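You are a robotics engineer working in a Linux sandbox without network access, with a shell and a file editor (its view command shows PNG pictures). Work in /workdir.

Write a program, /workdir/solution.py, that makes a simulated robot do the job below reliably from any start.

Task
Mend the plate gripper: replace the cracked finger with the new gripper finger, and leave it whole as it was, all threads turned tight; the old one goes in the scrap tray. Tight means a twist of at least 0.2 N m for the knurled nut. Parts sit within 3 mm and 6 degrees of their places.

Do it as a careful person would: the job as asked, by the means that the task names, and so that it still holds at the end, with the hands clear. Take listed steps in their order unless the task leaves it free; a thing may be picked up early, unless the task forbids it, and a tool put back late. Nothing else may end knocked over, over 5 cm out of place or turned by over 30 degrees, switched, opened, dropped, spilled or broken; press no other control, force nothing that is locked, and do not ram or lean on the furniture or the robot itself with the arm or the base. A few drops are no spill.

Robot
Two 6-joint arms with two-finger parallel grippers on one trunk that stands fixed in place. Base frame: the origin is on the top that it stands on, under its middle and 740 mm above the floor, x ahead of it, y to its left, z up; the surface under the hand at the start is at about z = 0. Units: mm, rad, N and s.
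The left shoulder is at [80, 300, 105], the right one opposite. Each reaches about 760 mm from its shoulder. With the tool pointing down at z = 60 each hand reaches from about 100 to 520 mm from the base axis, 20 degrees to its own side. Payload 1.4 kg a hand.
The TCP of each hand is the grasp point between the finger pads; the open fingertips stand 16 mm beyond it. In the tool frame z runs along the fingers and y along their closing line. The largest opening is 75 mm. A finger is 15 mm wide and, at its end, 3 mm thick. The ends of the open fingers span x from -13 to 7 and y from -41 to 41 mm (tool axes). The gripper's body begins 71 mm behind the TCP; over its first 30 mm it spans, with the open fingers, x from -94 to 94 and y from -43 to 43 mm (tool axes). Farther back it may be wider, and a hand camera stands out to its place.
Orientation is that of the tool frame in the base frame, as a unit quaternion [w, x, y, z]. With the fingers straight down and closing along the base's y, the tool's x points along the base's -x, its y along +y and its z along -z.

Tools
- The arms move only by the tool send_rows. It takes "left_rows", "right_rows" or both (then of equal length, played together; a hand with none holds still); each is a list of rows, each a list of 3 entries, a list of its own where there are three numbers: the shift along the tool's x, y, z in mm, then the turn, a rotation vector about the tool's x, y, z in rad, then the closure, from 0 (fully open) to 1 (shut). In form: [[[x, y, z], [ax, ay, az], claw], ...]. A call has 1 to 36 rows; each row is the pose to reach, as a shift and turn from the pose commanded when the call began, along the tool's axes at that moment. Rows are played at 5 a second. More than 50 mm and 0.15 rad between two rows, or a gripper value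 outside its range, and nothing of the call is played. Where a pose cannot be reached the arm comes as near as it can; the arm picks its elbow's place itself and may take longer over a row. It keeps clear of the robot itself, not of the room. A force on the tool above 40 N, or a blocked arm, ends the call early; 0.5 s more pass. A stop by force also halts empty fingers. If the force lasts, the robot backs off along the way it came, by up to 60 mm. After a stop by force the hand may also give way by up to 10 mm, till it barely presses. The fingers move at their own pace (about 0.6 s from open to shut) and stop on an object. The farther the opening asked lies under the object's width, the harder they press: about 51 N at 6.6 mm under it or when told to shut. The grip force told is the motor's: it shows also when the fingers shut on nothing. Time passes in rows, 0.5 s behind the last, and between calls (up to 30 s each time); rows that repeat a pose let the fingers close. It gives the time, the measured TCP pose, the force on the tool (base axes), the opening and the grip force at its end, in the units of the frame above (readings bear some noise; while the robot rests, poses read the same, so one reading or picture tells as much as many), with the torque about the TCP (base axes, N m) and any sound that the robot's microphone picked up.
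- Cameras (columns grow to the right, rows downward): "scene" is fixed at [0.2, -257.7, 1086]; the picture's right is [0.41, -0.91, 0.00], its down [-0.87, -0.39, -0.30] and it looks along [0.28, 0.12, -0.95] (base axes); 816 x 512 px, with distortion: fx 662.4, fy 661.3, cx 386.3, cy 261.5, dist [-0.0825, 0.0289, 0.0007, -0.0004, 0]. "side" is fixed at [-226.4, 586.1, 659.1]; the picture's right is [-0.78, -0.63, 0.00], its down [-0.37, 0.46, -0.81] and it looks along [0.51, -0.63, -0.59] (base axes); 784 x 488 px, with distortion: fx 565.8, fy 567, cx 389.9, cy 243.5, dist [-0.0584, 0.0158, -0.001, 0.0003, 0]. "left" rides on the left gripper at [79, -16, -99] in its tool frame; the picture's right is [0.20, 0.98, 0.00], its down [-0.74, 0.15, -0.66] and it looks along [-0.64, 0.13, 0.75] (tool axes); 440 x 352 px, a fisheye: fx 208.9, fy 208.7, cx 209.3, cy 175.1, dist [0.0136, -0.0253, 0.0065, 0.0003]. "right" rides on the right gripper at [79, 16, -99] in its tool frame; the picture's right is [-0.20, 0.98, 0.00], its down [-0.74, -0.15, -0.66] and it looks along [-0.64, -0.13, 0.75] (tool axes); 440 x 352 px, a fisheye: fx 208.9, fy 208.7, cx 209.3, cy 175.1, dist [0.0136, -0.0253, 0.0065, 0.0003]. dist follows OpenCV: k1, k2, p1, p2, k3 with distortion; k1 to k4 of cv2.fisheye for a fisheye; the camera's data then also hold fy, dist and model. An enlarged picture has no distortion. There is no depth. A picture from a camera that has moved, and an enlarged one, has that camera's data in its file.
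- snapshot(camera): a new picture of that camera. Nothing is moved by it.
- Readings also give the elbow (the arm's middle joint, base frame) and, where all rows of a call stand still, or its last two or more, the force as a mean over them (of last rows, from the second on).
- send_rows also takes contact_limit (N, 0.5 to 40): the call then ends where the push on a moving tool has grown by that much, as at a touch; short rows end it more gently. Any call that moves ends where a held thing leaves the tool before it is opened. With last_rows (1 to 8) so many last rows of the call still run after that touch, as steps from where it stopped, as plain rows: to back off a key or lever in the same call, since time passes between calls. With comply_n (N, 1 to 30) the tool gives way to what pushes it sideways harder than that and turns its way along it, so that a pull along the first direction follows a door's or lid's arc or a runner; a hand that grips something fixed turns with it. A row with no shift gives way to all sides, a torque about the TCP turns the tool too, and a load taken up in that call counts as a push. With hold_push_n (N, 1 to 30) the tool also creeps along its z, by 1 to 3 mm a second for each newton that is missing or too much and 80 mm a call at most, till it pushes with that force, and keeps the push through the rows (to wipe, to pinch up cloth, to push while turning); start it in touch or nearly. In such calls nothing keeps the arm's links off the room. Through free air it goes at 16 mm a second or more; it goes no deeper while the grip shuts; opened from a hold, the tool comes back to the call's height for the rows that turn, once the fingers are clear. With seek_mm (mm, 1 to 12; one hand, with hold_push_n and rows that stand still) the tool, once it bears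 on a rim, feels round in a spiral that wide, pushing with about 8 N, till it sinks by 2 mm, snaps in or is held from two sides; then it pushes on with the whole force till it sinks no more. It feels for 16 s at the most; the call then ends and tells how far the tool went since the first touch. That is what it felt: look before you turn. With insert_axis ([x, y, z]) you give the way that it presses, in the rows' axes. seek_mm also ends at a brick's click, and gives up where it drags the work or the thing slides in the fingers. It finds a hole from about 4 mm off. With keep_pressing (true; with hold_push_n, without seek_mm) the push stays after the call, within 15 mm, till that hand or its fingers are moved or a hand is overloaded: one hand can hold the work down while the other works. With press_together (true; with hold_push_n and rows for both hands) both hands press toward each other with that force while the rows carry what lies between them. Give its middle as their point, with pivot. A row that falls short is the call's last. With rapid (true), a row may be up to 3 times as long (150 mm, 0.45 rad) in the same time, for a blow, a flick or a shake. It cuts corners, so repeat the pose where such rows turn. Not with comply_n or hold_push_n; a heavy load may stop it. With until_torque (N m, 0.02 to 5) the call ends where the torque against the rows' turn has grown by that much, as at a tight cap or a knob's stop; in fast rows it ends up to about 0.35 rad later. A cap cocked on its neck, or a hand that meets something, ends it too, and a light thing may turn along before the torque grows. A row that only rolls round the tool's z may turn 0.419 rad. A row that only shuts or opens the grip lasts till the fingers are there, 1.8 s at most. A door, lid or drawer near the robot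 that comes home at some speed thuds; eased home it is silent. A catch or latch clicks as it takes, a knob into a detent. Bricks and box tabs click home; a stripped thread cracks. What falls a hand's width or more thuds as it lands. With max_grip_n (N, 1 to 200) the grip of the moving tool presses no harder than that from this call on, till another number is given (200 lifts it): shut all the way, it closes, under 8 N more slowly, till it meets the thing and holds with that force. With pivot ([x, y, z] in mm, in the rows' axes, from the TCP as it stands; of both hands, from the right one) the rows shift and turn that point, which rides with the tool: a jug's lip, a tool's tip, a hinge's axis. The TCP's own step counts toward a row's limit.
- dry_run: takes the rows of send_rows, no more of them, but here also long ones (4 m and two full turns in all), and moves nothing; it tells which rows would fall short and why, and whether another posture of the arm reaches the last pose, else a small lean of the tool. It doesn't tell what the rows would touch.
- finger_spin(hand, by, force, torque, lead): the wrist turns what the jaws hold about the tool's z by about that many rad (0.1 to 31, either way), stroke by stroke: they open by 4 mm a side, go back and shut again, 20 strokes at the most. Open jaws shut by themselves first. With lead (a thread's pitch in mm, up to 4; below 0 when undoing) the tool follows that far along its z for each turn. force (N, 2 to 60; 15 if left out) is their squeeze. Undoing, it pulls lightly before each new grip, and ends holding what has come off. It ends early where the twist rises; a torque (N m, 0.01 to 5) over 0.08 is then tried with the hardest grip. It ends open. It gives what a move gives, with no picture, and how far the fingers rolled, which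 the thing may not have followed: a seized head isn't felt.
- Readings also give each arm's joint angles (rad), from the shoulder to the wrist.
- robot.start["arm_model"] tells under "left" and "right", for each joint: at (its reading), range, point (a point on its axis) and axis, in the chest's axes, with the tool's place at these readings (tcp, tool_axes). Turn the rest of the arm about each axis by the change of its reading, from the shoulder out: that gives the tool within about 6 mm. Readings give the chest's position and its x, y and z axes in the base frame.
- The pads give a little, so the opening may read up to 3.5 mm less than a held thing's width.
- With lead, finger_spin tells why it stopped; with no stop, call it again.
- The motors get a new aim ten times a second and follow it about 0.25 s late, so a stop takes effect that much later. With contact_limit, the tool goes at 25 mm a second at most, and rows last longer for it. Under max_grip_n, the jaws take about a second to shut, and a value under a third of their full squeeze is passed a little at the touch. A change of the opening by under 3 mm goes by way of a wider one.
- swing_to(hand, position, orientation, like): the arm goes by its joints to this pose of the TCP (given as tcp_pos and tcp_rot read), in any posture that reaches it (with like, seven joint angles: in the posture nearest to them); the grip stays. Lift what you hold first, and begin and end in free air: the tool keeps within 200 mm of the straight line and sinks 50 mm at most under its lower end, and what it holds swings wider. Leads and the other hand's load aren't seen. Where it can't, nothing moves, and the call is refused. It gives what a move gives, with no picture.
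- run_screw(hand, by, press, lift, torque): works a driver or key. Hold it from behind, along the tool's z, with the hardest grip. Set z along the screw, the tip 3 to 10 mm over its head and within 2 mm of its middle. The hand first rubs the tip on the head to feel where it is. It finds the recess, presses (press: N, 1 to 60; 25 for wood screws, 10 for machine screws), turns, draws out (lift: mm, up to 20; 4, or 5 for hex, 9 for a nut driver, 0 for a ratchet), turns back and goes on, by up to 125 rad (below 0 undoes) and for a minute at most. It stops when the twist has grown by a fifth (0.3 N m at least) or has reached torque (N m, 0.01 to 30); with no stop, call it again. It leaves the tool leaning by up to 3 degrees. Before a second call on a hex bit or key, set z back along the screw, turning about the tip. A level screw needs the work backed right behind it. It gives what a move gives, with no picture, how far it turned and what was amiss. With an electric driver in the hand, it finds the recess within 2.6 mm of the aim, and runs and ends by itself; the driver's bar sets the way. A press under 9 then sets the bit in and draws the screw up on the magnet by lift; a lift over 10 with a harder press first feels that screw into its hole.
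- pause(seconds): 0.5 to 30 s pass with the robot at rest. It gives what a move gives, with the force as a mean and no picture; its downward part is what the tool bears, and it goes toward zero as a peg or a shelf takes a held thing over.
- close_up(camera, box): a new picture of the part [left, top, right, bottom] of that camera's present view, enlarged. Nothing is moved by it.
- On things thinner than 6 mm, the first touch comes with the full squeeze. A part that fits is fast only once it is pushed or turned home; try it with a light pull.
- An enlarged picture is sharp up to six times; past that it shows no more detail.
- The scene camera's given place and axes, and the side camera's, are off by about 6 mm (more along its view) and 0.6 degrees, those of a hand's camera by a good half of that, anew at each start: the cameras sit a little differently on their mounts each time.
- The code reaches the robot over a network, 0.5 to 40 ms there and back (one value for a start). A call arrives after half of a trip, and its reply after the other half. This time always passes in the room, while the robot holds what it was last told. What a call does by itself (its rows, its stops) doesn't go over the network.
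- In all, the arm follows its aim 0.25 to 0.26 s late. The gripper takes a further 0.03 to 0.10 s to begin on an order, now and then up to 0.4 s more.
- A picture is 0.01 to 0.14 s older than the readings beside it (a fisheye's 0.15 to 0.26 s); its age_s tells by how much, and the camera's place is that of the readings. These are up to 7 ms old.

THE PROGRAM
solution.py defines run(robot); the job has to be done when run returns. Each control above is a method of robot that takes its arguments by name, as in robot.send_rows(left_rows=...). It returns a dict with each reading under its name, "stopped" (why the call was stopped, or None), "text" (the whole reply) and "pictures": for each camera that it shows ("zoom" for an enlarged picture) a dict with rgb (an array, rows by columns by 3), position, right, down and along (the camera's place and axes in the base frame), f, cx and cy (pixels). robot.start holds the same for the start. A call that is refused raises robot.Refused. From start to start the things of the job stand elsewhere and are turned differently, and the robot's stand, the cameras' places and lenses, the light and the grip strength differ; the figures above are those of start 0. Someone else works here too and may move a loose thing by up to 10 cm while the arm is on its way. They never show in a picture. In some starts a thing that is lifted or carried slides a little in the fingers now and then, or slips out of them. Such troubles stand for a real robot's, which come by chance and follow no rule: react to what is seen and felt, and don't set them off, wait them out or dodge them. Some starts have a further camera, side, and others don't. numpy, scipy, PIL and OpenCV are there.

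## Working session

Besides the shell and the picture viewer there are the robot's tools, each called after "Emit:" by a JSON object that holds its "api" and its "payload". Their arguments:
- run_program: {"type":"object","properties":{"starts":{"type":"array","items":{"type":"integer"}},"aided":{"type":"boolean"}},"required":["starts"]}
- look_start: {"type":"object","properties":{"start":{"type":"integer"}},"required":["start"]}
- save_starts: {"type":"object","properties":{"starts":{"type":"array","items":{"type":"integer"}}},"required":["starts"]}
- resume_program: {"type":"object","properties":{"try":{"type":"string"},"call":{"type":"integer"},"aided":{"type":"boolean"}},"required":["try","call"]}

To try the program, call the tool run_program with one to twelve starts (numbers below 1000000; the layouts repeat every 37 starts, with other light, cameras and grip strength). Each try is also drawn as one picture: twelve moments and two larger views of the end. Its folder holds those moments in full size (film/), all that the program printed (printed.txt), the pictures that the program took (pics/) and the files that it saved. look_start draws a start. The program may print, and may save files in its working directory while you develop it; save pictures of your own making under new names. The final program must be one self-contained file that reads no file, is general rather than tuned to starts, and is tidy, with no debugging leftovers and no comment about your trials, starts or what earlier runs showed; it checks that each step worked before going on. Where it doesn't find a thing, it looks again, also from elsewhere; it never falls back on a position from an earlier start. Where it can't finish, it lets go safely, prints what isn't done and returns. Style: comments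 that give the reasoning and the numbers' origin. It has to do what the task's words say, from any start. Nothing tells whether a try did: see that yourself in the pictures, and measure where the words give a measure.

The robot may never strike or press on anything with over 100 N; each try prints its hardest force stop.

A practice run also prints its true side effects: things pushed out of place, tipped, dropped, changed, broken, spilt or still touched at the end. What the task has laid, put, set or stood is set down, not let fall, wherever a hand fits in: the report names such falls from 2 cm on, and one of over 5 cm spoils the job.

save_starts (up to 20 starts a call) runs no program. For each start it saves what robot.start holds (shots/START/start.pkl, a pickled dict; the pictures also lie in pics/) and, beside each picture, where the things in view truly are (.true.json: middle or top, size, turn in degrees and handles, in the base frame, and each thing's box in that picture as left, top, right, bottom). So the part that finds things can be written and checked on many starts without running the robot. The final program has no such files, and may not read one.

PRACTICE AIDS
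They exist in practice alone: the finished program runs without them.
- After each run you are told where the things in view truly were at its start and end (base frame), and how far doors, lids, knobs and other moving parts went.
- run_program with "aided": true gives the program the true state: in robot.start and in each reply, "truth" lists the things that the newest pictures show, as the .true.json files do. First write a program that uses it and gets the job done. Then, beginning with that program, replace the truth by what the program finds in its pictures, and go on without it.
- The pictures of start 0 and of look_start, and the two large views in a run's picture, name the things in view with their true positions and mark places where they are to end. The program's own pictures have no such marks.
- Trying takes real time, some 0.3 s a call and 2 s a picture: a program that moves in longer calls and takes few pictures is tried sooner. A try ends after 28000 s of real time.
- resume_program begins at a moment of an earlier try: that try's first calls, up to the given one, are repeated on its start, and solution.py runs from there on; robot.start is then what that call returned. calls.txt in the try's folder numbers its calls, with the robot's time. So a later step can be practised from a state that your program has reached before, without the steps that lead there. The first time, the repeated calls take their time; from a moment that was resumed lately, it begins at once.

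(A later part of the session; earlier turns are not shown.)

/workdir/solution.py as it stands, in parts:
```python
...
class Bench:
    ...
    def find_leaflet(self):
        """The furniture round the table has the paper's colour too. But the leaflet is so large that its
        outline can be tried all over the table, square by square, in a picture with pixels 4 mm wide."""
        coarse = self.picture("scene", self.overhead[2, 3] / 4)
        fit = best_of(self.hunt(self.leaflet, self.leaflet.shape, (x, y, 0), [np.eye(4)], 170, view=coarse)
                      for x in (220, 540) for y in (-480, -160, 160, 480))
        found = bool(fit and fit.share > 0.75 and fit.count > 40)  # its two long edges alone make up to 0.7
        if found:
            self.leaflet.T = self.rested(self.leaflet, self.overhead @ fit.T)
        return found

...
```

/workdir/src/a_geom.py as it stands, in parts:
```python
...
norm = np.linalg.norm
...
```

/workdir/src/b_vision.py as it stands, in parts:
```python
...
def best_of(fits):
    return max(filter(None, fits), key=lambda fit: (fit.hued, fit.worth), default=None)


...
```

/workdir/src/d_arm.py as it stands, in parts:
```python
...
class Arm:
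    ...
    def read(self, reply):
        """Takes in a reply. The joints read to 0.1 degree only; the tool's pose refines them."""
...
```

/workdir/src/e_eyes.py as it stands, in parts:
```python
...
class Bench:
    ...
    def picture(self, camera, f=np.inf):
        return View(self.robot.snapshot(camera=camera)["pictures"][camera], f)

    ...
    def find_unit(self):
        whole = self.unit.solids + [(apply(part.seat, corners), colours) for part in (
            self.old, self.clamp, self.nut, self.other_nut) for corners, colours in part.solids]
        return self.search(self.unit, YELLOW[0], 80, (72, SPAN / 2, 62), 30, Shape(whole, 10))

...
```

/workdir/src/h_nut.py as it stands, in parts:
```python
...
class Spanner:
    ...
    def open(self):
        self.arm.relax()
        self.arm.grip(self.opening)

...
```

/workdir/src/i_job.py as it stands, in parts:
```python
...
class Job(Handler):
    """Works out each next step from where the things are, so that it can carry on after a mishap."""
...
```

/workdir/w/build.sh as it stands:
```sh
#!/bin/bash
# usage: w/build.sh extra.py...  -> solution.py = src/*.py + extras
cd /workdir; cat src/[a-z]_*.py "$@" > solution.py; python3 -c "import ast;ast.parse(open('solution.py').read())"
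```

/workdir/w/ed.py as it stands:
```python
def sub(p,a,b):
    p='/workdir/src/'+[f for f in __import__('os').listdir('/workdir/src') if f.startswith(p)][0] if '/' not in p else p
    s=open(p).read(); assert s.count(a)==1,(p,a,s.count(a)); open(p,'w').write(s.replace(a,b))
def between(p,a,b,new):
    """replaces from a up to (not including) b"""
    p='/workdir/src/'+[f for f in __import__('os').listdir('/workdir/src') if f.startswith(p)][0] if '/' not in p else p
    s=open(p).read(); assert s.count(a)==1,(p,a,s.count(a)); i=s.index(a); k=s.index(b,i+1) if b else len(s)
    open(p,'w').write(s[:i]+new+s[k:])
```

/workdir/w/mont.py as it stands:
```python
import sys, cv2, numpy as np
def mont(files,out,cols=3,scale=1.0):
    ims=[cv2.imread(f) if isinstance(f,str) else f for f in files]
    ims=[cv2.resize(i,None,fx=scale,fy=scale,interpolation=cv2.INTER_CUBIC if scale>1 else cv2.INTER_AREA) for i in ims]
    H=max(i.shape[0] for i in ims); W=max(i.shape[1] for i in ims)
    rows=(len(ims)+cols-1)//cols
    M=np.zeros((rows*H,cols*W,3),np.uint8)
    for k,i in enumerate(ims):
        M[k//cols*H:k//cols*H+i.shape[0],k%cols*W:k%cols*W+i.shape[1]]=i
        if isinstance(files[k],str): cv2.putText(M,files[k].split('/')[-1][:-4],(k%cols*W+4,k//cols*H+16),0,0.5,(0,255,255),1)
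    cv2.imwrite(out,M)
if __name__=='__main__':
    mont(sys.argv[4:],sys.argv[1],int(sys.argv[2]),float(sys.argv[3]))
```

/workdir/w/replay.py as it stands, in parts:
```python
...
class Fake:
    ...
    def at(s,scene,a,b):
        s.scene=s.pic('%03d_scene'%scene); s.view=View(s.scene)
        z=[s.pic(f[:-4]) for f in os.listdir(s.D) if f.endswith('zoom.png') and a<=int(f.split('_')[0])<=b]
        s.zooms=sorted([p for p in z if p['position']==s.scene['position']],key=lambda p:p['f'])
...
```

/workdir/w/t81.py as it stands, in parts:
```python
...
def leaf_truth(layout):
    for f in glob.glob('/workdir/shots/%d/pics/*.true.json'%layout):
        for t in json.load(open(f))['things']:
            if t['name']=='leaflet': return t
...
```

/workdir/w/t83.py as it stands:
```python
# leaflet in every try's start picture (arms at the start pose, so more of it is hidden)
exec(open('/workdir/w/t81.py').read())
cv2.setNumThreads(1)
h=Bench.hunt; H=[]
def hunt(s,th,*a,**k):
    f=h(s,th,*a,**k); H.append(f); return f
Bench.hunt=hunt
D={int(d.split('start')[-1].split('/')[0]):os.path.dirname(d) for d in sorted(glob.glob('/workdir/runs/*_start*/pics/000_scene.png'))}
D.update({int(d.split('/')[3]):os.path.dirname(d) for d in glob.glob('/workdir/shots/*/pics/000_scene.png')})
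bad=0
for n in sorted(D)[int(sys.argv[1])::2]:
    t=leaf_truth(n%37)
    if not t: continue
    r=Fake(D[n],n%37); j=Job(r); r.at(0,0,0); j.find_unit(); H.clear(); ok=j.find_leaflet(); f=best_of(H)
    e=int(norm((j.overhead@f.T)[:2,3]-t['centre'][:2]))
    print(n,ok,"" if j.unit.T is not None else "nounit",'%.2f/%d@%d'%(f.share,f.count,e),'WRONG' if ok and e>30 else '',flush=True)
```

View /workdir/runs/065_start1089/film.png

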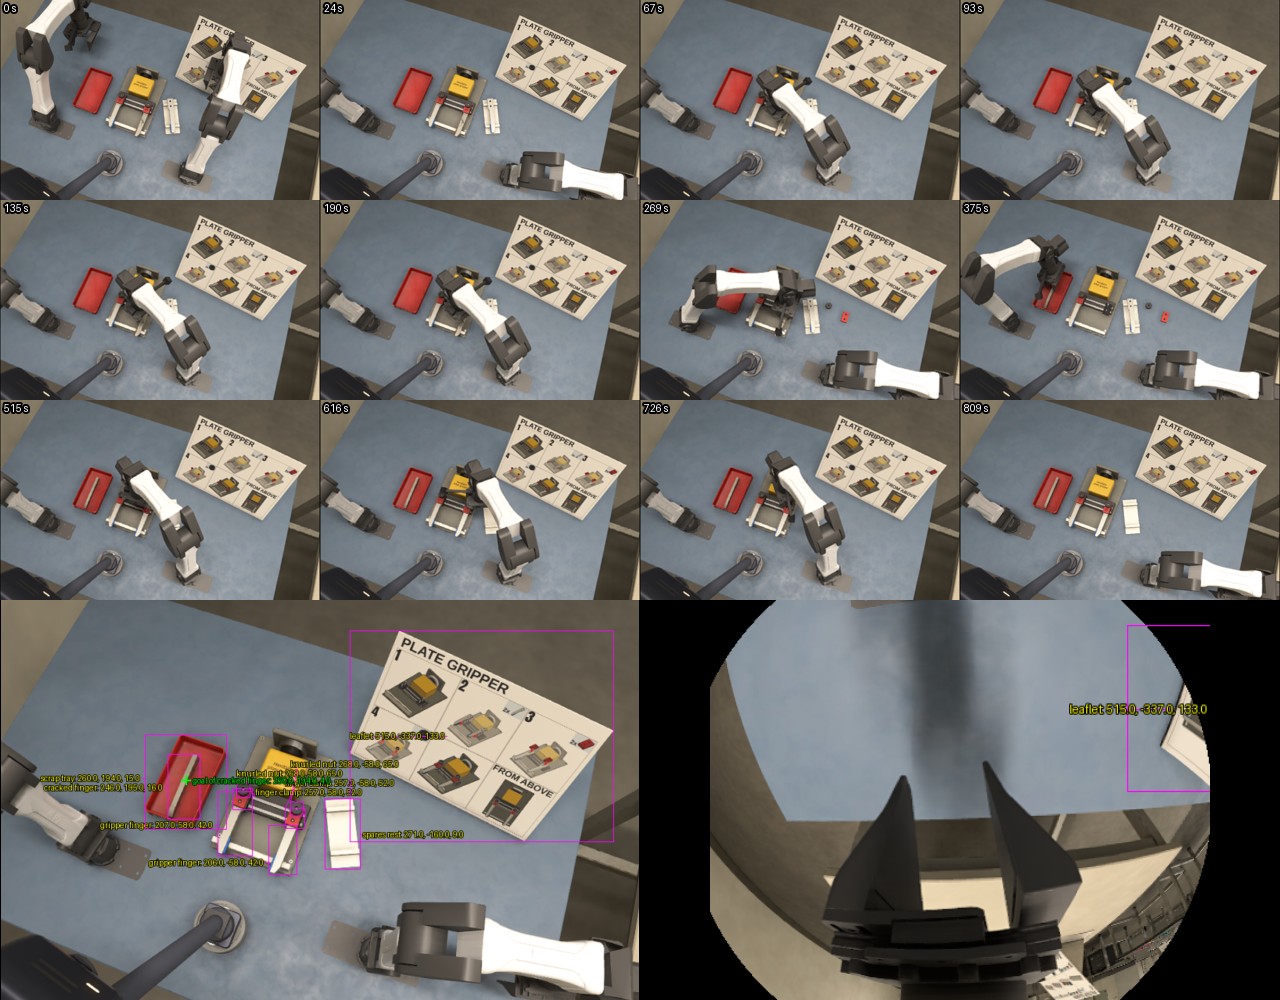

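```bash
cd /workdir && export OMP_NUM_THREADS=1; (python3 w/t83.py 0 > /tmp/o0 2>&1 & python3 w/t83.py 1 >/tmp/o1 2>&1 &) ; P=runs/065_start1089/pics; python3 w/mont.py /tmp/m.png 4 0.5 $P/183_zoom.png $P/202_zoom.png $P/245_zoom.png $P/532_zoom.png; python3 - <<'E'
import cv2,glob,numpy as np
ims=[]
for d in sorted(glob.glob('/workdir/runs/065_*')):
    f=sorted(glob.glob(d+'/film/*.png')); a,b=cv2.imread(f[0],0),cv2.imread(f[-1],0)
    im=cv2.resize(np.dstack([b,b,a]),(490,307),interpolation=cv2.INTER_AREA); cv2.putText(im,d[-4:],(5,18),0,.6,(0,255,255),2); ims.append(im)
cv2.imwrite('/tmp/n.png',np.vstack([np.hstack(ims[i:i+4]) for i in (0,4,8)]))
E
```

```text
(no output)
```

View /tmp/m.png

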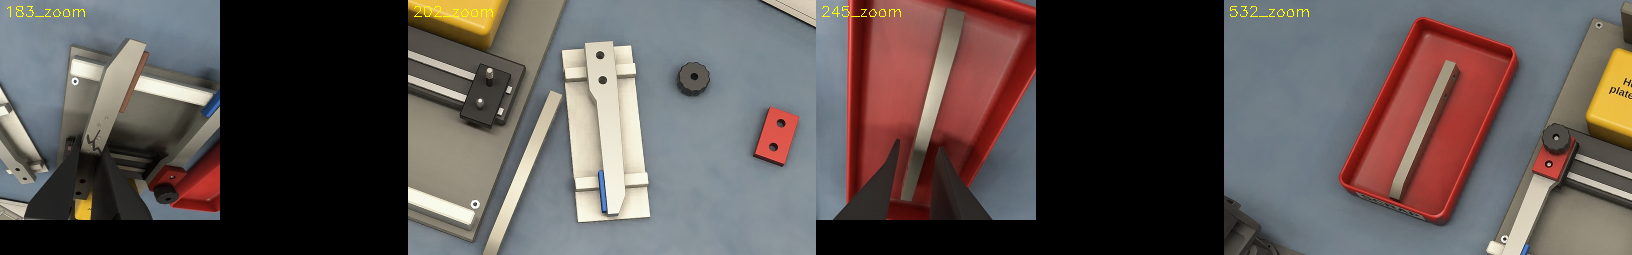

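View /tmp/n.png

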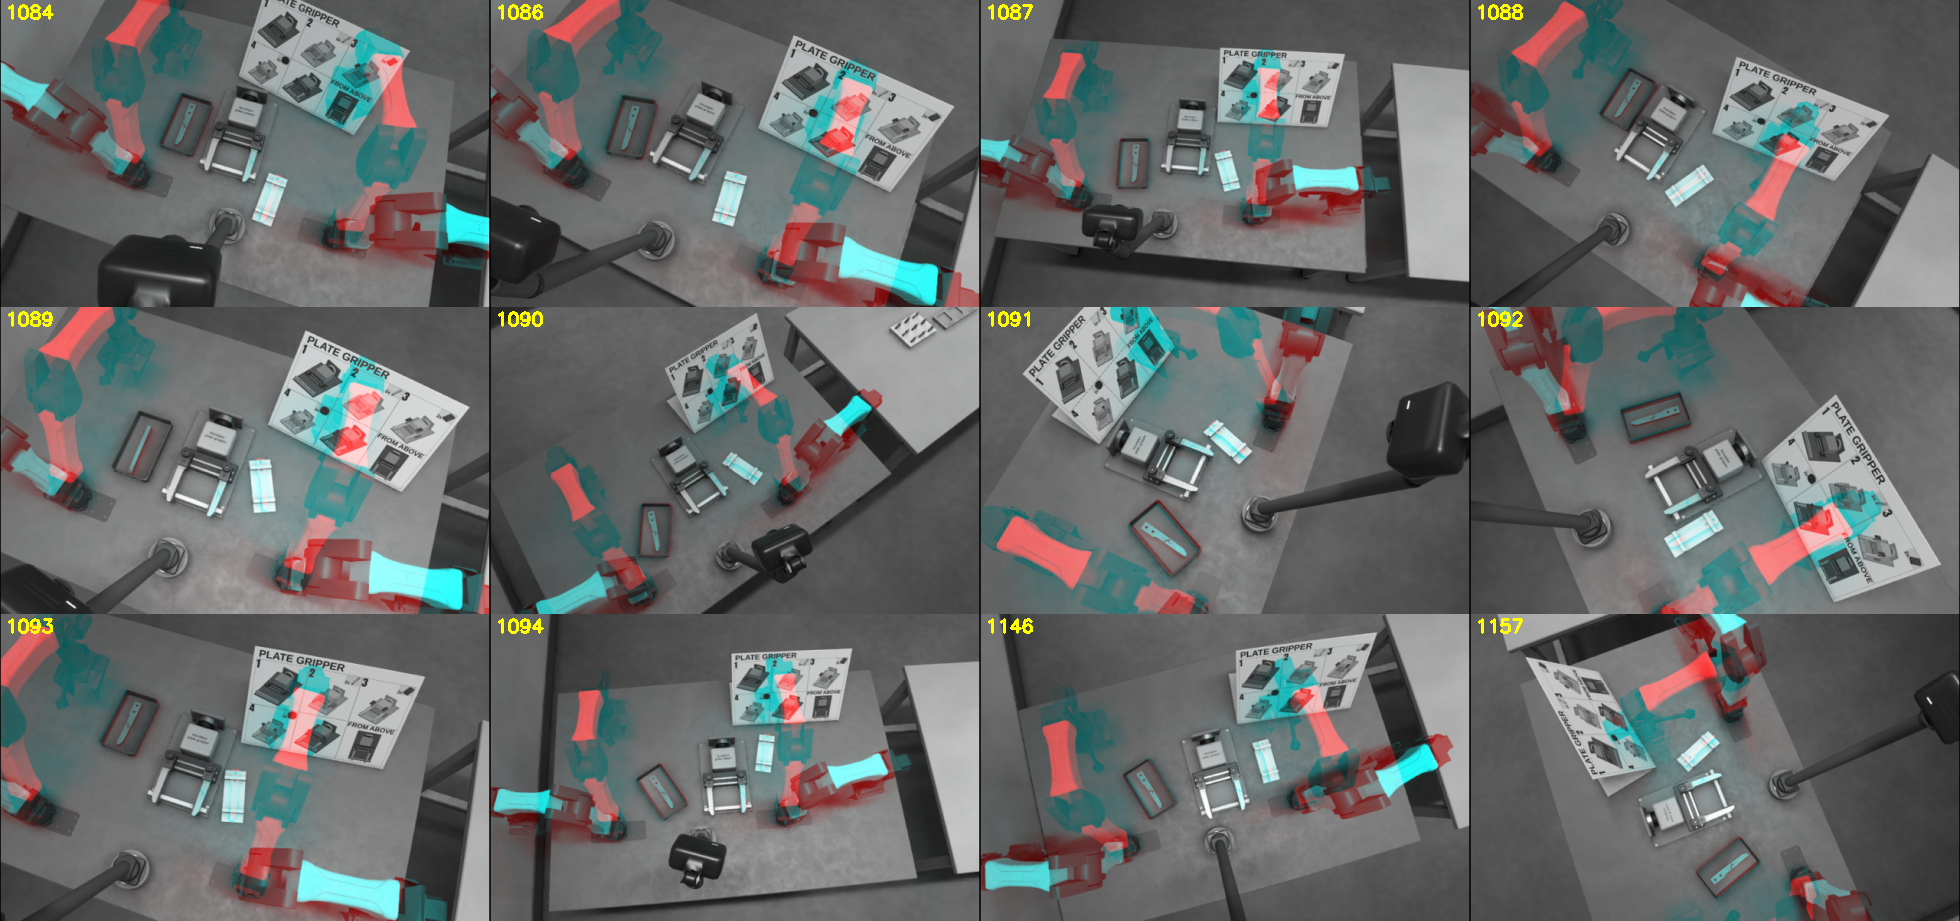

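```bash
cd /workdir && for i in $(seq 110); do pgrep -f "w/t83.py [01]" >/dev/null || break; sleep 5; done; cat /tmp/o0 /tmp/o1 | wc -l; cat /tmp/o0 /tmp/o1 | grep "False\|WRONG\|nounit\|Error"; cat /tmp/o0 /tmp/o1 | awk '{print $3}' | sort | head -8 | tr '\n' ' '; sed -n 1,32p solution.py; grep -n -i "start [0-9]\|trial\|earlier run\|debug\|print(" solution.py; cmp solution.py runs/065_start1084/solution.py && echo same
```

```text
86
6 False  0.70/23@139 
9 False  0.72/18@240 
1109 False  0.52/50@338 
22 False  0.91/29@178 
0.52/50@338 0.70/23@139 0.72/18@240 0.75/91@17 0.83/104@8 0.85/44@2 0.88/107@5 0.88/84@21 """Mends the plate gripper.

The knurled nut is turned off its stud, and nut and clamp are set on the table. The cracked finger goes in
the scrap tray. The new finger and the clamp go on over stud and pin, and the nut is turned on till its
twist is measured to be tight. Last, the other nut's twist is checked and the bench is looked over.

Every thing is a few convex solids whose edges are fitted to the pictures. The scene camera finds the
things. The arms are soft and their readings are degrees off, so each hand's camera keeps correcting its
arm by the plate gripper, and checks each part before and after it is handled. When something is not as
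expected, the bench is searched again and the next step is worked out from where the parts are.
"""
from contextlib import suppress
from functools import partial
from itertools import islice

import cv2
import numpy as np
from scipy.optimize import least_squares, linprog
from scipy.spatial import ConvexHull
from scipy.spatial.transform import Rotation

inv = np.linalg.inv
norm = np.linalg.norm


class Trouble(Exception):
    """A step that could not be done; the text says which."""


class Lost(Exception):
    """The things given are not where they were thought to be; with none, the whole bench needs a look."""

347:            trial = pose(centre * scale, turn(unit(centre) * roll)) @ pose(-centre) @ T
348:            score = outline.score(view.pixels(apply(trial, outline.points[which]))[:, None] + shifts, blur, which)
350:                best, chosen, shift = score.max(), trial, shifts[score.argmax()]
409:    trials = [sweep(outline, T, frame[:3, :2].T, reach) for outline, T in outlines if len(outline.points) > 15]
410:    starts = [T for _, T in sorted(trials, key=lambda trial: -trial[0])[:most]] + [prior] * (prior is not None)
1958:            print("Stopped:", trouble)
1959:    print("Not done: " + "; ".join(job.undone()) if job.undone() else "The plate gripper is mended.")
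same
```

```bash
cd /workdir && cat > w/t85.py <<'E'
exec(open('/workdir/w/t81.py').read())
cv2.setNumThreads(1)
for n in map(int,sys.argv[1:]):
    D='/workdir/shots/%d/pics'%n if n<37 else '/workdir/runs/064_start%d/pics'%n
    t=leaf_truth(n%37); r=Fake(D,n%37); j=Job(r); r.at(0,0,0); j.find_unit()
    coarse=j.picture('scene',j.overhead[2,3]/4); L=j.leaflet
    d=lambda f:f and '%.2f/%d@%d'%(f.share,f.count,norm((j.overhead@f.T)[:2,3]-t['centre'][:2]))
    print(n,t['centre'],t['yaw'],'at truth',d(j.hunt(L,L.shape,(*t['centre'][:2],0),[np.eye(4)],40,view=coarse)))
    t0=time.time(); print('  cells',[d(j.hunt(L,L.shape,(x,y,0),[np.eye(4)],170,view=coarse)) for x in (220,540) for y in (-480,-160)])
    t0=time.time(); print('  small',d(best_of(j.hunt(L,L.shape,(x,y,0),[np.eye(4)],130,view=coarse) for x in (180,380,580) for y in range(-500,501,200))),time.time()-t0)
    c6=j.picture('scene',j.overhead[2,3]/6)
    t0=time.time(); print('  6mm',d(best_of(j.hunt(L,L.shape,(x,y,0),[np.eye(4)],170,view=c6) for x in (220,540) for y in (-480,-160,160,480))),time.time()-t0)
E
export OMP_NUM_THREADS=1; python3 w/t85.py 6 9 > /tmp/a0 & python3 w/t85.py 22 1109 > /tmp/a1; wait; cat /tmp/a0 /tmp/a1; sed -n 1,38p runs/064_start1109/trace.txt | cut -c1-60
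```

```text
6 [600.0, -250.0, 133.0] -85.0 at truth 1.00/67@6
  cells ['0.42/47@530', '0.32/34@328', '0.70/23@139', '0.25/13@62']
  small 1.00/67@6 5.536427974700928
  6mm 0.52/54@532 1.843827724456787
9 [575.0, -224.0, 133.0] -95.0 at truth 0.89/50@5
  cells ['0.42/47@497', '0.30/22@325', '0.72/18@240', '0.53/42@110']
  small 0.89/51@5 5.476342678070068
  6mm 0.44/49@492 2.071864128112793
22 [528.0, -241.0, 133.0] -102.0 at truth 0.95/87@12
  cells ['0.49/33@303', '0.91/29@178', '0.83/15@238', '0.54/61@95']
  small 0.95/87@12 6.025985479354858
  6mm 0.78/14@238 2.159700632095337
1109 [451.0, -390.0, 133.0] -96.0 at truth 0.97/39@11
  cells ['0.52/50@338', '0.27/28@273', '0.48/13@194', '0.50/4@242']
  small 0.97/39@11 4.947556972503662
  6mm 0.45/40@381 1.7949750423431396
> survey  t=0
   fit001 [6] <genexpr>  0.82/364 d [0. 0. 0.] [0. 0. 0.]
   fit002 [7] <genexpr>  0.53/40 d [0. 0. 0.] [0. 0. 0.]
   fit003 [7] <genexpr>  0.29/22 d [0. 0. 0.] [0. 0. 0.]
   fit004 [7] <genexpr>  0.49/36 d [0. 0. 0.] [0. 0. 0.]
   fit005 [7] <genexpr>  0.40/10 d [0. 0. 0.] [0. 0. 0.]
   fit006 [7] <genexpr>  0.37/13 d [0. 0. 0.] [0. 0. 0.]
   fit007 [7] <genexpr>  0.24/8 d [0. 0. 0.] [0. 0. 0.]
   fit008 [7] <genexpr>  0.21/17 d [0. 0. 0.] [0. 0. 0.]
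   fit009 [7] <genexpr>  0.11/4 d [0. 0. 0.] [0. 0. 0.]
   fit010 [10] <genexpr>  0.39/33 d [0. 0. 0.] [0. 0. 0.]
   fit011 [10] <genexpr>  0.21/19 d [0. 0. 0.] [0. 0. 0.]
   fit012 [10] <genexpr>  0.20/22 d [0. 0. 0.] [0. 0. 0.]
   fit013 [10] <genexpr>  0.16/9 d [0. 0. 0.] [0. 0. 0.]
   fit014 [10] <genexpr>  0.63/12 d [0. 0. 0.] [0. 0. 0.]
   fit015 [10] <genexpr>  0.61/27 d [0. 0. 0.] [0. 0. 0.]
   fit016 [10] <genexpr>  0.22/15 d [0. 0. 0.] [0. 0. 0.]
   fit017 [10] <genexpr>  0.00/0 d [0. 0. 0.] [0. 0. 0.]
   fit018 [13] <genexpr>  0.38/39 d [0. 0. 0.] [0. 0. 0.]
   fit019 [13] <genexpr>  0.22/17 d [0. 0. 0.] [0. 0. 0.]
   fit020 [13] <genexpr>  0.14/8 d [0. 0. 0.] [0. 0. 0.]
   fit021 [13] <genexpr>  0.05/3 d [0. 0. 0.] [0. 0. 0.]
   fit022 [13] <genexpr>  0.63/12 d [0. 0. 0.] [0. 0. 0.]
   fit023 [13] <genexpr>  0.61/27 d [0. 0. 0.] [0. 0. 0.]
   fit024 [13] <genexpr>  0.09/10 d [0. 0. 0.] [0. 0. 0.]
   fit025 [13] <genexpr>  0.05/3 d [0. 0. 0.] [0. 0. 0.]
   fit026 [16] <genexpr>  0.32/43 d [0. 0. 0.] [0. 0. 0.]
   fit027 [16] <genexpr>  0.24/33 d [0. 0. 0.] [0. 0. 0.]
   fit028 [16] <genexpr>  0.16/20 d [0. 0. 0.] [0. 0. 0.]
   fit029 [16] <genexpr>  0.36/32 d [0. 0. 0.] [0. 0. 0.]
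   fit030 [16] <genexpr>  1.00/59 d [0. 0. 0.] [0. 0. 0.]
   fit031 [16] <genexpr>  0.57/25 d [0. 0. 0.] [0. 0. 0.]
   fit032 [16] <genexpr>  0.21/17 d [0. 0. 0.] [0. 0. 0.]
   fit033 [16] <genexpr>  0.14/12 d [0. 0. 0.] [0. 0. 0.]
   fit034 [18] <genexpr>  0.70/259 d [0. 0. 0.] [0. 0. 0.]
   fit035 [20] <genexpr>  0.81/88 d [0. 0. 0.] [0. 0. 0.]
   fit036 [21] <genexpr>  0.98/146 d [0. 0. 0.] [0. 0. 0.]
> undo_nut  t=39.2
```

```bash
cd /workdir && python3 - <<'E'
exec(open('w/ed.py').read())
sub('e_','''outline can be tried all over the table, square by square, in a picture with pixels 4 mm wide."""''','''outline can be tried all over the table in a picture with pixels 4 mm wide. What is in sight of it
        is worked out for the middle of each square, so these are small, and they overlap."""''')
sub('e_','''[np.eye(4)], 170, view=coarse)
                      for x in (220, 540) for y in (-480, -160, 160, 480))''','''[np.eye(4)], 130, view=coarse)
                      for x in range(180, 581, 200) for y in range(-500, 501, 200))''')
E
w/build.sh; awk 'length>120{print FNR": "length}' solution.py; grep -n -A12 "def find_leaflet" solution.py; export OMP_NUM_THREADS=1; timeout 480 python3 w/t83.py 0 > /tmp/o0 2>&1 & timeout 480 python3 w/t83.py 1 >/tmp/o1 2>&1; wait; cat /tmp/o0 /tmp/o1 | wc -l; cat /tmp/o0 /tmp/o1 | grep "False\|WRONG\|nounit\|Error"; cat /tmp/o0 /tmp/o1 | awk '{print $3}' | sort | head -8 | tr '\n' ' '
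```

```text
1032:    def find_leaflet(self):
1033-        """The furniture round the table has the paper's colour too. But the leaflet is so large that its
1034-        outline can be tried all over the table in a picture with pixels 4 mm wide. What is in sight of it
1035-        is worked out for the middle of each square, so these are small, and they overlap."""
1036-        coarse = self.picture("scene", self.overhead[2, 3] / 4)
1037-        fit = best_of(self.hunt(self.leaflet, self.leaflet.shape, (x, y, 0), [np.eye(4)], 130, view=coarse)
1038-                      for x in range(180, 581, 200) for y in range(-500, 501, 200))
1039-        found = bool(fit and fit.share > 0.75 and fit.count > 40)  # its two long edges alone make up to 0.7
1040-        if found:
1041-            self.leaflet.T = self.rested(self.leaflet, self.overhead @ fit.T)
1042-        return found
1043-
1044-    def find_tray(self):
68
33 False  0.74/90@16 
0.74/90@16 0.81/101@8 0.87/45@3 0.88/84@21 0.89/51@5 0.89/66@3 0.90/80@4 0.93/110@5 
```

```bash
cd /workdir && python3 - <<'E'
exec(open('w/ed.py').read())
sub('e_','fit.share > 0.75 and fit.count > 40)  # its two long edges alone make up to 0.7','fit.share > 0.7 and fit.count > 40)  # more than its long edges alone would give')
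E
w/build.sh; awk 'length>120{print FNR": "length}' solution.py; rm -rf w/src_bak13; cp -r src w/src_bak13; diff runs/065_start1084/solution.py solution.py; pgrep -af t83
```

```text
1034c1034,1035
<         outline can be tried all over the table, square by square, in a picture with pixels 4 mm wide."""
---
>         outline can be tried all over the table in a picture with pixels 4 mm wide. What is in sight of it
>         is worked out for the middle of each square, so these are small, and they overlap."""
1036,1038c1037,1039
<         fit = best_of(self.hunt(self.leaflet, self.leaflet.shape, (x, y, 0), [np.eye(4)], 170, view=coarse)
<                       for x in (220, 540) for y in (-480, -160, 160, 480))
<         found = bool(fit and fit.share > 0.75 and fit.count > 40)  # its two long edges alone make up to 0.7
---
>         fit = best_of(self.hunt(self.leaflet, self.leaflet.shape, (x, y, 0), [np.eye(4)], 130, view=coarse)
>                       for x in range(180, 581, 200) for y in range(-500, 501, 200))
>         found = bool(fit and fit.share > 0.7 and fit.count > 40)  # more than its long edges alone would give
```

```bash
cd /workdir && cat src/[a-z]_*.py | cmp - solution.py && echo clean build
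```

```text
clean build
```

Emit:
{"api": "run_program", "payload": {"starts": [1095,1097,1099,1101,1106,1107,1108,1113,1116,1119,1183,1194]}}

```text
start 1095: the program ran to its end; ended at 758 s after 477 calls; force stops 0; side effects: none; picture: runs/066_start1095/film.png
truly, at the start (base frame, mm): gripper finger middle [207.0, 8.0, 42.0], turned 90.0 degrees; finger clamp middle [257.0, 8.0, 52.0], turned -90.0 degrees; gripper finger middle [275.0, -216.0, 23.0], turned -90.0 degrees; finger clamp middle [257.0, -108.0, 52.0], turned -90.0 degrees; knurled nut middle [268.0, 8.0, 65.0], turned -90.0 degrees; knurled nut middle [268.0, -108.0, 65.0], turned -90.0 degrees; cracked finger middle [207.0, -108.0, 42.0], turned -90.0 degrees; scrap top [242.0, 148.0, 4.0], turned -76.0 degrees; leaflet middle [528.0, -241.0, 133.0], turned -102.0 degrees; spares rest middle [276.0, -216.0, 9.0], turned -90.0 degrees; scrap tray middle [242.0, 148.0, 15.0], turned -76.0 degrees
truly, at the end (base frame, mm): gripper finger middle [207.0, 8.0, 42.0], turned 90.0 degrees; finger clamp middle [257.0, 8.0, 52.0], turned -90.0 degrees; gripper finger middle [206.0, -109.0, 42.0], turned -89.0 degrees; finger clamp middle [257.0, -108.0, 52.0], turned -88.0 degrees; knurled nut middle [268.0, 8.0, 65.0], turned -111.0 degrees; knurled nut middle [268.0, -108.0, 65.0], turned 70.0 degrees; cracked finger middle [238.0, 148.0, 10.0], turned -76.0 degrees; scrap top [242.0, 141.0, 4.0], turned -76.0 degrees; spares rest middle [276.0, -216.0, 9.0], turned -90.0 degrees; scrap tray middle [242.0, 141.0, 15.0], turned -76.0 degrees
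The plate gripper is mended.

start 1097: the program ran to its end; ended at 741 s after 458 calls; force stops 0; side effects: none; picture: runs/066_start1097/film.png
truly, at the start (base frame, mm): gripper finger middle [207.0, 58.0, 42.0], turned 90.0 degrees; finger clamp middle [257.0, 58.0, 52.0], turned -90.0 degrees; gripper finger middle [199.0, -123.0, 23.0], turned -91.0 degrees; finger clamp middle [257.0, -58.0, 52.0], turned -90.0 degrees; knurled nut middle [268.0, 58.0, 65.0], turned -90.0 degrees; knurled nut middle [268.0, -58.0, 65.0], turned -90.0 degrees; cracked finger middle [207.0, -58.0, 42.0], turned -90.0 degrees; scrap top [289.0, 208.0, 4.0], turned -113.0 degrees; leaflet middle [433.0, -341.0, 133.0], turned -94.0 degrees; scrap tray middle [289.0, 208.0, 15.0], turned -113.0 degrees; spares rest middle [201.0, -123.0, 9.0], turned -91.0 degrees
truly, at the end (base frame, mm): gripper finger middle [207.0, 58.0, 42.0], turned 90.0 degrees; finger clamp middle [257.0, 58.0, 52.0], turned -90.0 degrees; gripper finger middle [206.0, -58.0, 42.0], turned -90.0 degrees; finger clamp middle [257.0, -58.0, 52.0], turned -90.0 degrees; knurled nut middle [268.0, 58.0, 65.0], turned -110.0 degrees; knurled nut middle [268.0, -58.0, 65.0], turned 83.0 degrees; cracked finger middle [287.0, 203.0, 10.0], turned -112.0 degrees; scrap top [286.0, 201.0, 4.0], turned -113.0 degrees; leaflet middle [433.0, -341.0, 133.0], turned -94.0 degrees; spares rest middle [201.0, -123.0, 9.0], turned -91.0 degrees; scrap tray middle [286.0, 201.0, 15.0], turned -113.0 degrees
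The plate gripper is mended.

start 1099: the program ran to its end; ended at 704 s after 448 calls; force stops 0; side effects: none; picture: runs/066_start1099/film.png
truly, at the start (base frame, mm): gripper finger middle [257.0, 8.0, 42.0], turned 90.0 degrees; finger clamp middle [307.0, 8.0, 52.0], turned -90.0 degrees; gripper finger middle [278.0, -243.0, 23.0], turned -73.0 degrees; finger clamp middle [307.0, -108.0, 52.0], turned -90.0 degrees; knurled nut middle [318.0, 8.0, 65.0], turned -90.0 degrees; knurled nut middle [318.0, -108.0, 65.0], turned -90.0 degrees; cracked finger middle [257.0, -108.0, 42.0], turned -90.0 degrees; scrap top [286.0, 169.0, 4.0], turned -96.0 degrees; leaflet middle [541.0, -309.0, 133.0], turned -105.0 degrees; spares rest middle [280.0, -242.0, 9.0], turned -73.0 degrees; scrap tray middle [286.0, 169.0, 15.0], turned -96.0 degrees
truly, at the end (base frame, mm): gripper finger middle [257.0, 8.0, 42.0], turned 90.0 degrees; finger clamp middle [307.0, 8.0, 52.0], turned -90.0 degrees; gripper finger middle [256.0, -108.0, 42.0], turned -90.0 degrees; finger clamp middle [307.0, -108.0, 52.0], turned -90.0 degrees; knurled nut middle [318.0, 8.0, 65.0], turned -113.0 degrees; knurled nut middle [318.0, -108.0, 65.0], turned 66.0 degrees; cracked finger middle [283.0, 172.0, 10.0], turned -96.0 degrees; scrap top [286.0, 168.0, 4.0], turned -96.0 degrees; spares rest middle [280.0, -242.0, 9.0], turned -73.0 degrees; scrap tray middle [286.0, 168.0, 15.0], turned -96.0 degrees
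The plate gripper is mended.

start 1101: the program ran to its end; ended at 754 s after 471 calls; force stops 0; side effects: none; picture: runs/066_start1101/film.png
truly, at the start (base frame, mm): gripper finger middle [157.0, 158.0, 42.0], turned 90.0 degrees; finger clamp middle [207.0, 158.0, 52.0], turned -90.0 degrees; gripper finger middle [167.0, -82.0, 23.0], turned -120.0 degrees; finger clamp middle [207.0, 42.0, 52.0], turned -90.0 degrees; knurled nut middle [218.0, 158.0, 65.0], turned -90.0 degrees; knurled nut middle [218.0, 42.0, 65.0], turned -90.0 degrees; cracked finger middle [157.0, 42.0, 42.0], turned -90.0 degrees; scrap top [262.0, 303.0, 4.0], turned -94.0 degrees; scrap tray middle [262.0, 303.0, 15.0], turned -94.0 degrees; leaflet middle [453.0, -179.0, 133.0], turned -100.0 degrees; spares rest middle [169.0, -83.0, 9.0], turned -120.0 degrees
truly, at the end (base frame, mm): gripper finger middle [157.0, 158.0, 42.0], turned 90.0 degrees; finger clamp middle [207.0, 158.0, 52.0], turned -90.0 degrees; gripper finger middle [157.0, 42.0, 42.0], turned -89.0 degrees; finger clamp middle [207.0, 42.0, 52.0], turned -89.0 degrees; knurled nut middle [218.0, 158.0, 65.0], turned -111.0 degrees; knurled nut middle [218.0, 42.0, 65.0], turned 84.0 degrees; cracked finger middle [259.0, 299.0, 10.0], turned -94.0 degrees; scrap top [262.0, 295.0, 4.0], turned -94.0 degrees; scrap tray middle [262.0, 295.0, 15.0], turned -94.0 degrees; spares rest middle [169.0, -83.0, 9.0], turned -120.0 degrees
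The plate gripper is mended.

start 1106: the program ran to its end; ended at 713 s after 427 calls; force stops 0; side effects: none; picture: runs/066_start1106/film.png
truly, at the start (base frame, mm): gripper finger middle [257.0, 58.0, 42.0], turned 90.0 degrees; finger clamp middle [307.0, 58.0, 52.0], turned -90.0 degrees; gripper finger middle [287.0, -182.0, 23.0], turned -105.0 degrees; finger clamp middle [307.0, -58.0, 52.0], turned -90.0 degrees; knurled nut middle [318.0, 58.0, 65.0], turned -90.0 degrees; knurled nut middle [318.0, -58.0, 65.0], turned -90.0 degrees; cracked finger middle [257.0, -58.0, 42.0], turned -90.0 degrees; scrap top [267.0, 235.0, 4.0], turned -71.0 degrees; leaflet middle [560.0, -338.0, 133.0], turned -71.0 degrees; scrap tray middle [267.0, 235.0, 15.0], turned -71.0 degrees; spares rest middle [288.0, -182.0, 9.0], turned -105.0 degrees
truly, at the end (base frame, mm): gripper finger middle [256.0, 58.0, 42.0], turned 90.0 degrees; finger clamp middle [307.0, 58.0, 52.0], turned -90.0 degrees; gripper finger middle [256.0, -58.0, 42.0], turned -90.0 degrees; finger clamp middle [307.0, -58.0, 52.0], turned -91.0 degrees; knurled nut middle [318.0, 58.0, 65.0], turned -111.0 degrees; knurled nut middle [318.0, -58.0, 65.0], turned -130.0 degrees; cracked finger middle [267.0, 232.0, 10.0], turned -71.0 degrees; scrap top [269.0, 227.0, 4.0], turned -72.0 degrees; scrap tray middle [269.0, 227.0, 15.0], turned -72.0 degrees; spares rest middle [288.0, -182.0, 9.0], turned -105.0 degrees
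The plate gripper is mended.

start 1107: the program ran to its end; ended at 698 s after 433 calls; force stops 0; side effects: none; picture: runs/066_start1107/film.png
truly, at the start (base frame, mm): gripper finger middle [207.0, 58.0, 42.0], turned 90.0 degrees; finger clamp middle [257.0, 58.0, 52.0], turned -90.0 degrees; gripper finger middle [186.0, -193.0, 23.0], turned -69.0 degrees; finger clamp middle [257.0, -58.0, 52.0], turned -90.0 degrees; knurled nut middle [268.0, 58.0, 65.0], turned -90.0 degrees; knurled nut middle [268.0, -58.0, 65.0], turned -90.0 degrees; cracked finger middle [207.0, -58.0, 42.0], turned -90.0 degrees; scrap top [281.0, 214.0, 4.0], turned -102.0 degrees; leaflet middle [454.0, -328.0, 133.0], turned -101.0 degrees; scrap tray middle [281.0, 214.0, 15.0], turned -102.0 degrees; spares rest middle [187.0, -193.0, 9.0], turned -69.0 degrees
truly, at the end (base frame, mm): gripper finger middle [207.0, 58.0, 42.0], turned 90.0 degrees; finger clamp middle [257.0, 58.0, 52.0], turned -90.0 degrees; gripper finger middle [206.0, -58.0, 42.0], turned -90.0 degrees; finger clamp middle [257.0, -58.0, 52.0], turned -90.0 degrees; knurled nut middle [268.0, 58.0, 65.0], turned -111.0 degrees; knurled nut middle [268.0, -58.0, 65.0], turned -153.0 degrees; cracked finger middle [275.0, 214.0, 10.0], turned -101.0 degrees; scrap top [279.0, 207.0, 4.0], turned -101.0 degrees; spares rest middle [187.0, -193.0, 9.0], turned -69.0 degrees; scrap tray middle [279.0, 207.0, 15.0], turned -101.0 degrees; leaflet middle [454.0, -328.0, 133.0], turned -101.0 degrees
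The plate gripper is mended.

start 1108: the program ran to its end; ended at 827 s after 519 calls; force stops 0; side effects: none; picture: runs/066_start1108/film.png
truly, at the start (base frame, mm): gripper finger middle [207.0, 108.0, 42.0], turned 90.0 degrees; finger clamp middle [257.0, 108.0, 52.0], turned -90.0 degrees; gripper finger middle [206.0, -119.0, 23.0], turned -123.0 degrees; finger clamp middle [257.0, -8.0, 52.0], turned -90.0 degrees; knurled nut middle [268.0, 108.0, 65.0], turned -90.0 degrees; knurled nut middle [268.0, -8.0, 65.0], turned -90.0 degrees; cracked finger middle [207.0, -8.0, 42.0], turned -90.0 degrees; scrap top [361.0, 268.0, 4.0], turned -61.0 degrees; scrap tray middle [361.0, 268.0, 15.0], turned -61.0 degrees; spares rest middle [207.0, -120.0, 9.0], turned -123.0 degrees; leaflet middle [509.0, -106.0, 133.0], turned -111.0 degrees
truly, at the end (base frame, mm): gripper finger middle [207.0, 108.0, 42.0], turned 90.0 degrees; finger clamp middle [257.0, 108.0, 52.0], turned -90.0 degrees; gripper finger middle [206.0, -8.0, 42.0], turned -90.0 degrees; finger clamp middle [257.0, -8.0, 52.0], turned -88.0 degrees; knurled nut middle [268.0, 108.0, 65.0], turned -111.0 degrees; knurled nut middle [268.0, -8.0, 65.0], turned 3.0 degrees; cracked finger middle [359.0, 273.0, 10.0], turned -61.0 degrees; scrap top [357.0, 275.0, 4.0], turned -61.0 degrees; scrap tray middle [357.0, 275.0, 15.0], turned -61.0 degrees; spares rest middle [207.0, -120.0, 9.0], turned -123.0 degrees
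The plate gripper is mended.

start 1113: the program ran to its end; ended at 706 s after 479 calls; force stops 0; side effects: none; picture: runs/066_start1113/film.png
truly, at the start (base frame, mm): gripper finger middle [379.0, 34.0, 42.0], turned -135.0 degrees; finger clamp middle [343.0, 70.0, 52.0], turned 45.0 degrees; gripper finger middle [576.0, 91.0, 23.0], turned 43.0 degrees; finger clamp middle [425.0, 152.0, 52.0], turned 45.0 degrees; knurled nut middle [335.0, 78.0, 65.0], turned 45.0 degrees; knurled nut middle [417.0, 160.0, 65.0], turned 45.0 degrees; cracked finger middle [461.0, 116.0, 42.0], turned 45.0 degrees; scrap top [218.0, 27.0, 4.0], turned 62.0 degrees; leaflet middle [453.0, 511.0, 133.0], turned 32.0 degrees; spares rest middle [575.0, 92.0, 9.0], turned 43.0 degrees; scrap tray middle [218.0, 27.0, 15.0], turned 62.0 degrees
truly, at the end (base frame, mm): gripper finger middle [379.0, 34.0, 42.0], turned -135.0 degrees; finger clamp middle [343.0, 70.0, 52.0], turned 45.0 degrees; gripper finger middle [461.0, 116.0, 42.0], turned 45.0 degrees; finger clamp middle [425.0, 152.0, 52.0], turned 43.0 degrees; knurled nut middle [335.0, 78.0, 65.0], turned 24.0 degrees; knurled nut middle [417.0, 160.0, 65.0], turned 121.0 degrees; cracked finger middle [217.0, 26.0, 10.0], turned 63.0 degrees; scrap top [214.0, 20.0, 4.0], turned 63.0 degrees; leaflet middle [453.0, 511.0, 133.0], turned 32.0 degrees; scrap tray middle [214.0, 20.0, 15.0], turned 63.0 degrees; spares rest middle [575.0, 92.0, 9.0], turned 43.0 degrees
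The plate gripper is mended.

start 1116: the program ran to its end; ended at 735 s after 462 calls; force stops 0; side effects: none; picture: runs/066_start1116/film.png
truly, at the start (base frame, mm): gripper finger middle [257.0, 8.0, 42.0], turned 90.0 degrees; finger clamp middle [307.0, 8.0, 52.0], turned -90.0 degrees; gripper finger middle [388.0, -216.0, 23.0], turned -97.0 degrees; finger clamp middle [307.0, -108.0, 52.0], turned -90.0 degrees; knurled nut middle [318.0, 8.0, 65.0], turned -90.0 degrees; knurled nut middle [318.0, -108.0, 65.0], turned -90.0 degrees; cracked finger middle [257.0, -108.0, 42.0], turned -90.0 degrees; scrap top [305.0, 167.0, 4.0], turned -107.0 degrees; spares rest middle [390.0, -216.0, 9.0], turned -97.0 degrees; scrap tray middle [305.0, 167.0, 15.0], turned -107.0 degrees; leaflet middle [600.0, -250.0, 133.0], turned -85.0 degrees
truly, at the end (base frame, mm): gripper finger middle [257.0, 8.0, 42.0], turned 90.0 degrees; finger clamp middle [307.0, 8.0, 52.0], turned -90.0 degrees; gripper finger middle [256.0, -108.0, 42.0], turned -90.0 degrees; finger clamp middle [307.0, -108.0, 52.0], turned -90.0 degrees; knurled nut middle [318.0, 8.0, 65.0], turned -111.0 degrees; knurled nut middle [318.0, -108.0, 65.0], turned 114.0 degrees; cracked finger middle [301.0, 164.0, 10.0], turned -108.0 degrees; scrap top [303.0, 159.0, 4.0], turned -107.0 degrees; scrap tray middle [303.0, 159.0, 15.0], turned -107.0 degrees; spares rest middle [390.0, -216.0, 9.0], turned -97.0 degrees
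The plate gripper is mended.

start 1119: the program ran to its end; ended at 680 s after 436 calls; force stops 0; side effects: none; picture: runs/066_start1119/film.png
truly, at the start (base frame, mm): gripper finger middle [257.0, 8.0, 42.0], turned 90.0 degrees; finger clamp middle [307.0, 8.0, 52.0], turned -90.0 degrees; gripper finger middle [192.0, -204.0, 23.0], turned -110.0 degrees; finger clamp middle [307.0, -108.0, 52.0], turned -90.0 degrees; knurled nut middle [318.0, 8.0, 65.0], turned -90.0 degrees; knurled nut middle [318.0, -108.0, 65.0], turned -90.0 degrees; cracked finger middle [257.0, -108.0, 42.0], turned -90.0 degrees; scrap top [237.0, 150.0, 4.0], turned -83.0 degrees; leaflet middle [575.0, -224.0, 133.0], turned -95.0 degrees; scrap tray middle [237.0, 150.0, 15.0], turned -83.0 degrees; spares rest middle [194.0, -205.0, 9.0], turned -110.0 degrees
truly, at the end (base frame, mm): gripper finger middle [257.0, 8.0, 42.0], turned 90.0 degrees; finger clamp middle [307.0, 8.0, 52.0], turned -90.0 degrees; gripper finger middle [256.0, -109.0, 42.0], turned -89.0 degrees; finger clamp middle [307.0, -108.0, 52.0], turned -91.0 degrees; knurled nut middle [318.0, 8.0, 65.0], turned -111.0 degrees; knurled nut middle [318.0, -108.0, 65.0], turned 63.0 degrees; cracked finger middle [236.0, 151.0, 10.0], turned -82.0 degrees; scrap top [236.0, 157.0, 4.0], turned -83.0 degrees; spares rest middle [194.0, -205.0, 9.0], turned -110.0 degrees; scrap tray middle [236.0, 157.0, 15.0], turned -83.0 degrees
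The plate gripper is mended.

start 1183: the program ran to its end; ended at 716 s after 425 calls; force stops 0; side effects: none; picture: runs/066_start1183/film.png
truly, at the start (base frame, mm): gripper finger middle [157.0, 8.0, 42.0], turned 90.0 degrees; finger clamp middle [207.0, 8.0, 52.0], turned -90.0 degrees; gripper finger middle [223.0, -233.0, 23.0], turned -90.0 degrees; finger clamp middle [207.0, -108.0, 52.0], turned -90.0 degrees; knurled nut middle [218.0, 8.0, 65.0], turned -90.0 degrees; knurled nut middle [218.0, -108.0, 65.0], turned -90.0 degrees; cracked finger middle [157.0, -108.0, 42.0], turned -90.0 degrees; scrap top [237.0, 180.0, 4.0], turned -73.0 degrees; spares rest middle [224.0, -233.0, 9.0], turned -90.0 degrees; leaflet middle [451.0, -390.0, 133.0], turned -96.0 degrees; scrap tray middle [237.0, 180.0, 15.0], turned -73.0 degrees
truly, at the end (base frame, mm): gripper finger middle [157.0, 8.0, 42.0], turned 90.0 degrees; finger clamp middle [207.0, 8.0, 52.0], turned -90.0 degrees; gripper finger middle [156.0, -108.0, 42.0], turned -90.0 degrees; finger clamp middle [207.0, -108.0, 52.0], turned -91.0 degrees; knurled nut middle [218.0, 8.0, 65.0], turned -111.0 degrees; knurled nut middle [218.0, -108.0, 65.0], turned 79.0 degrees; cracked finger middle [238.0, 179.0, 10.0], turned -73.0 degrees; scrap top [239.0, 172.0, 4.0], turned -73.0 degrees; spares rest middle [224.0, -233.0, 9.0], turned -90.0 degrees; leaflet middle [451.0, -390.0, 133.0], turned -96.0 degrees; scrap tray middle [239.0, 172.0, 15.0], turned -73.0 degrees
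The plate gripper is mended.

start 1194: the program ran to its end; ended at 693 s after 440 calls; force stops 0; side effects: none; picture: runs/066_start1194/film.png
truly, at the start (base frame, mm): gripper finger middle [257.0, 8.0, 42.0], turned 90.0 degrees; finger clamp middle [307.0, 8.0, 52.0], turned -90.0 degrees; gripper finger middle [221.0, -217.0, 23.0], turned -68.0 degrees; finger clamp middle [307.0, -108.0, 52.0], turned -90.0 degrees; knurled nut middle [318.0, 8.0, 65.0], turned -90.0 degrees; knurled nut middle [318.0, -108.0, 65.0], turned -90.0 degrees; cracked finger middle [257.0, -108.0, 42.0], turned -90.0 degrees; scrap top [272.0, 186.0, 4.0], turned -73.0 degrees; spares rest middle [222.0, -216.0, 9.0], turned -68.0 degrees; scrap tray middle [272.0, 186.0, 15.0], turned -73.0 degrees; leaflet middle [511.0, -404.0, 133.0], turned -79.0 degrees
truly, at the end (base frame, mm): gripper finger middle [257.0, 8.0, 42.0], turned 90.0 degrees; finger clamp middle [307.0, 8.0, 52.0], turned -90.0 degrees; gripper finger middle [256.0, -108.0, 42.0], turned -90.0 degrees; finger clamp middle [307.0, -108.0, 52.0], turned -90.0 degrees; knurled nut middle [318.0, 8.0, 65.0], turned -111.0 degrees; knurled nut middle [318.0, -108.0, 65.0], turned 64.0 degrees; cracked finger middle [267.0, 188.0, 10.0], turned -72.0 degrees; scrap top [272.0, 185.0, 4.0], turned -73.0 degrees; spares rest middle [222.0, -216.0, 9.0], turned -68.0 degrees; scrap tray middle [272.0, 185.0, 15.0], turned -73.0 degrees; leaflet middle [511.0, -404.0, 133.0], turned -79.0 degrees
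The plate gripper is mended.
```

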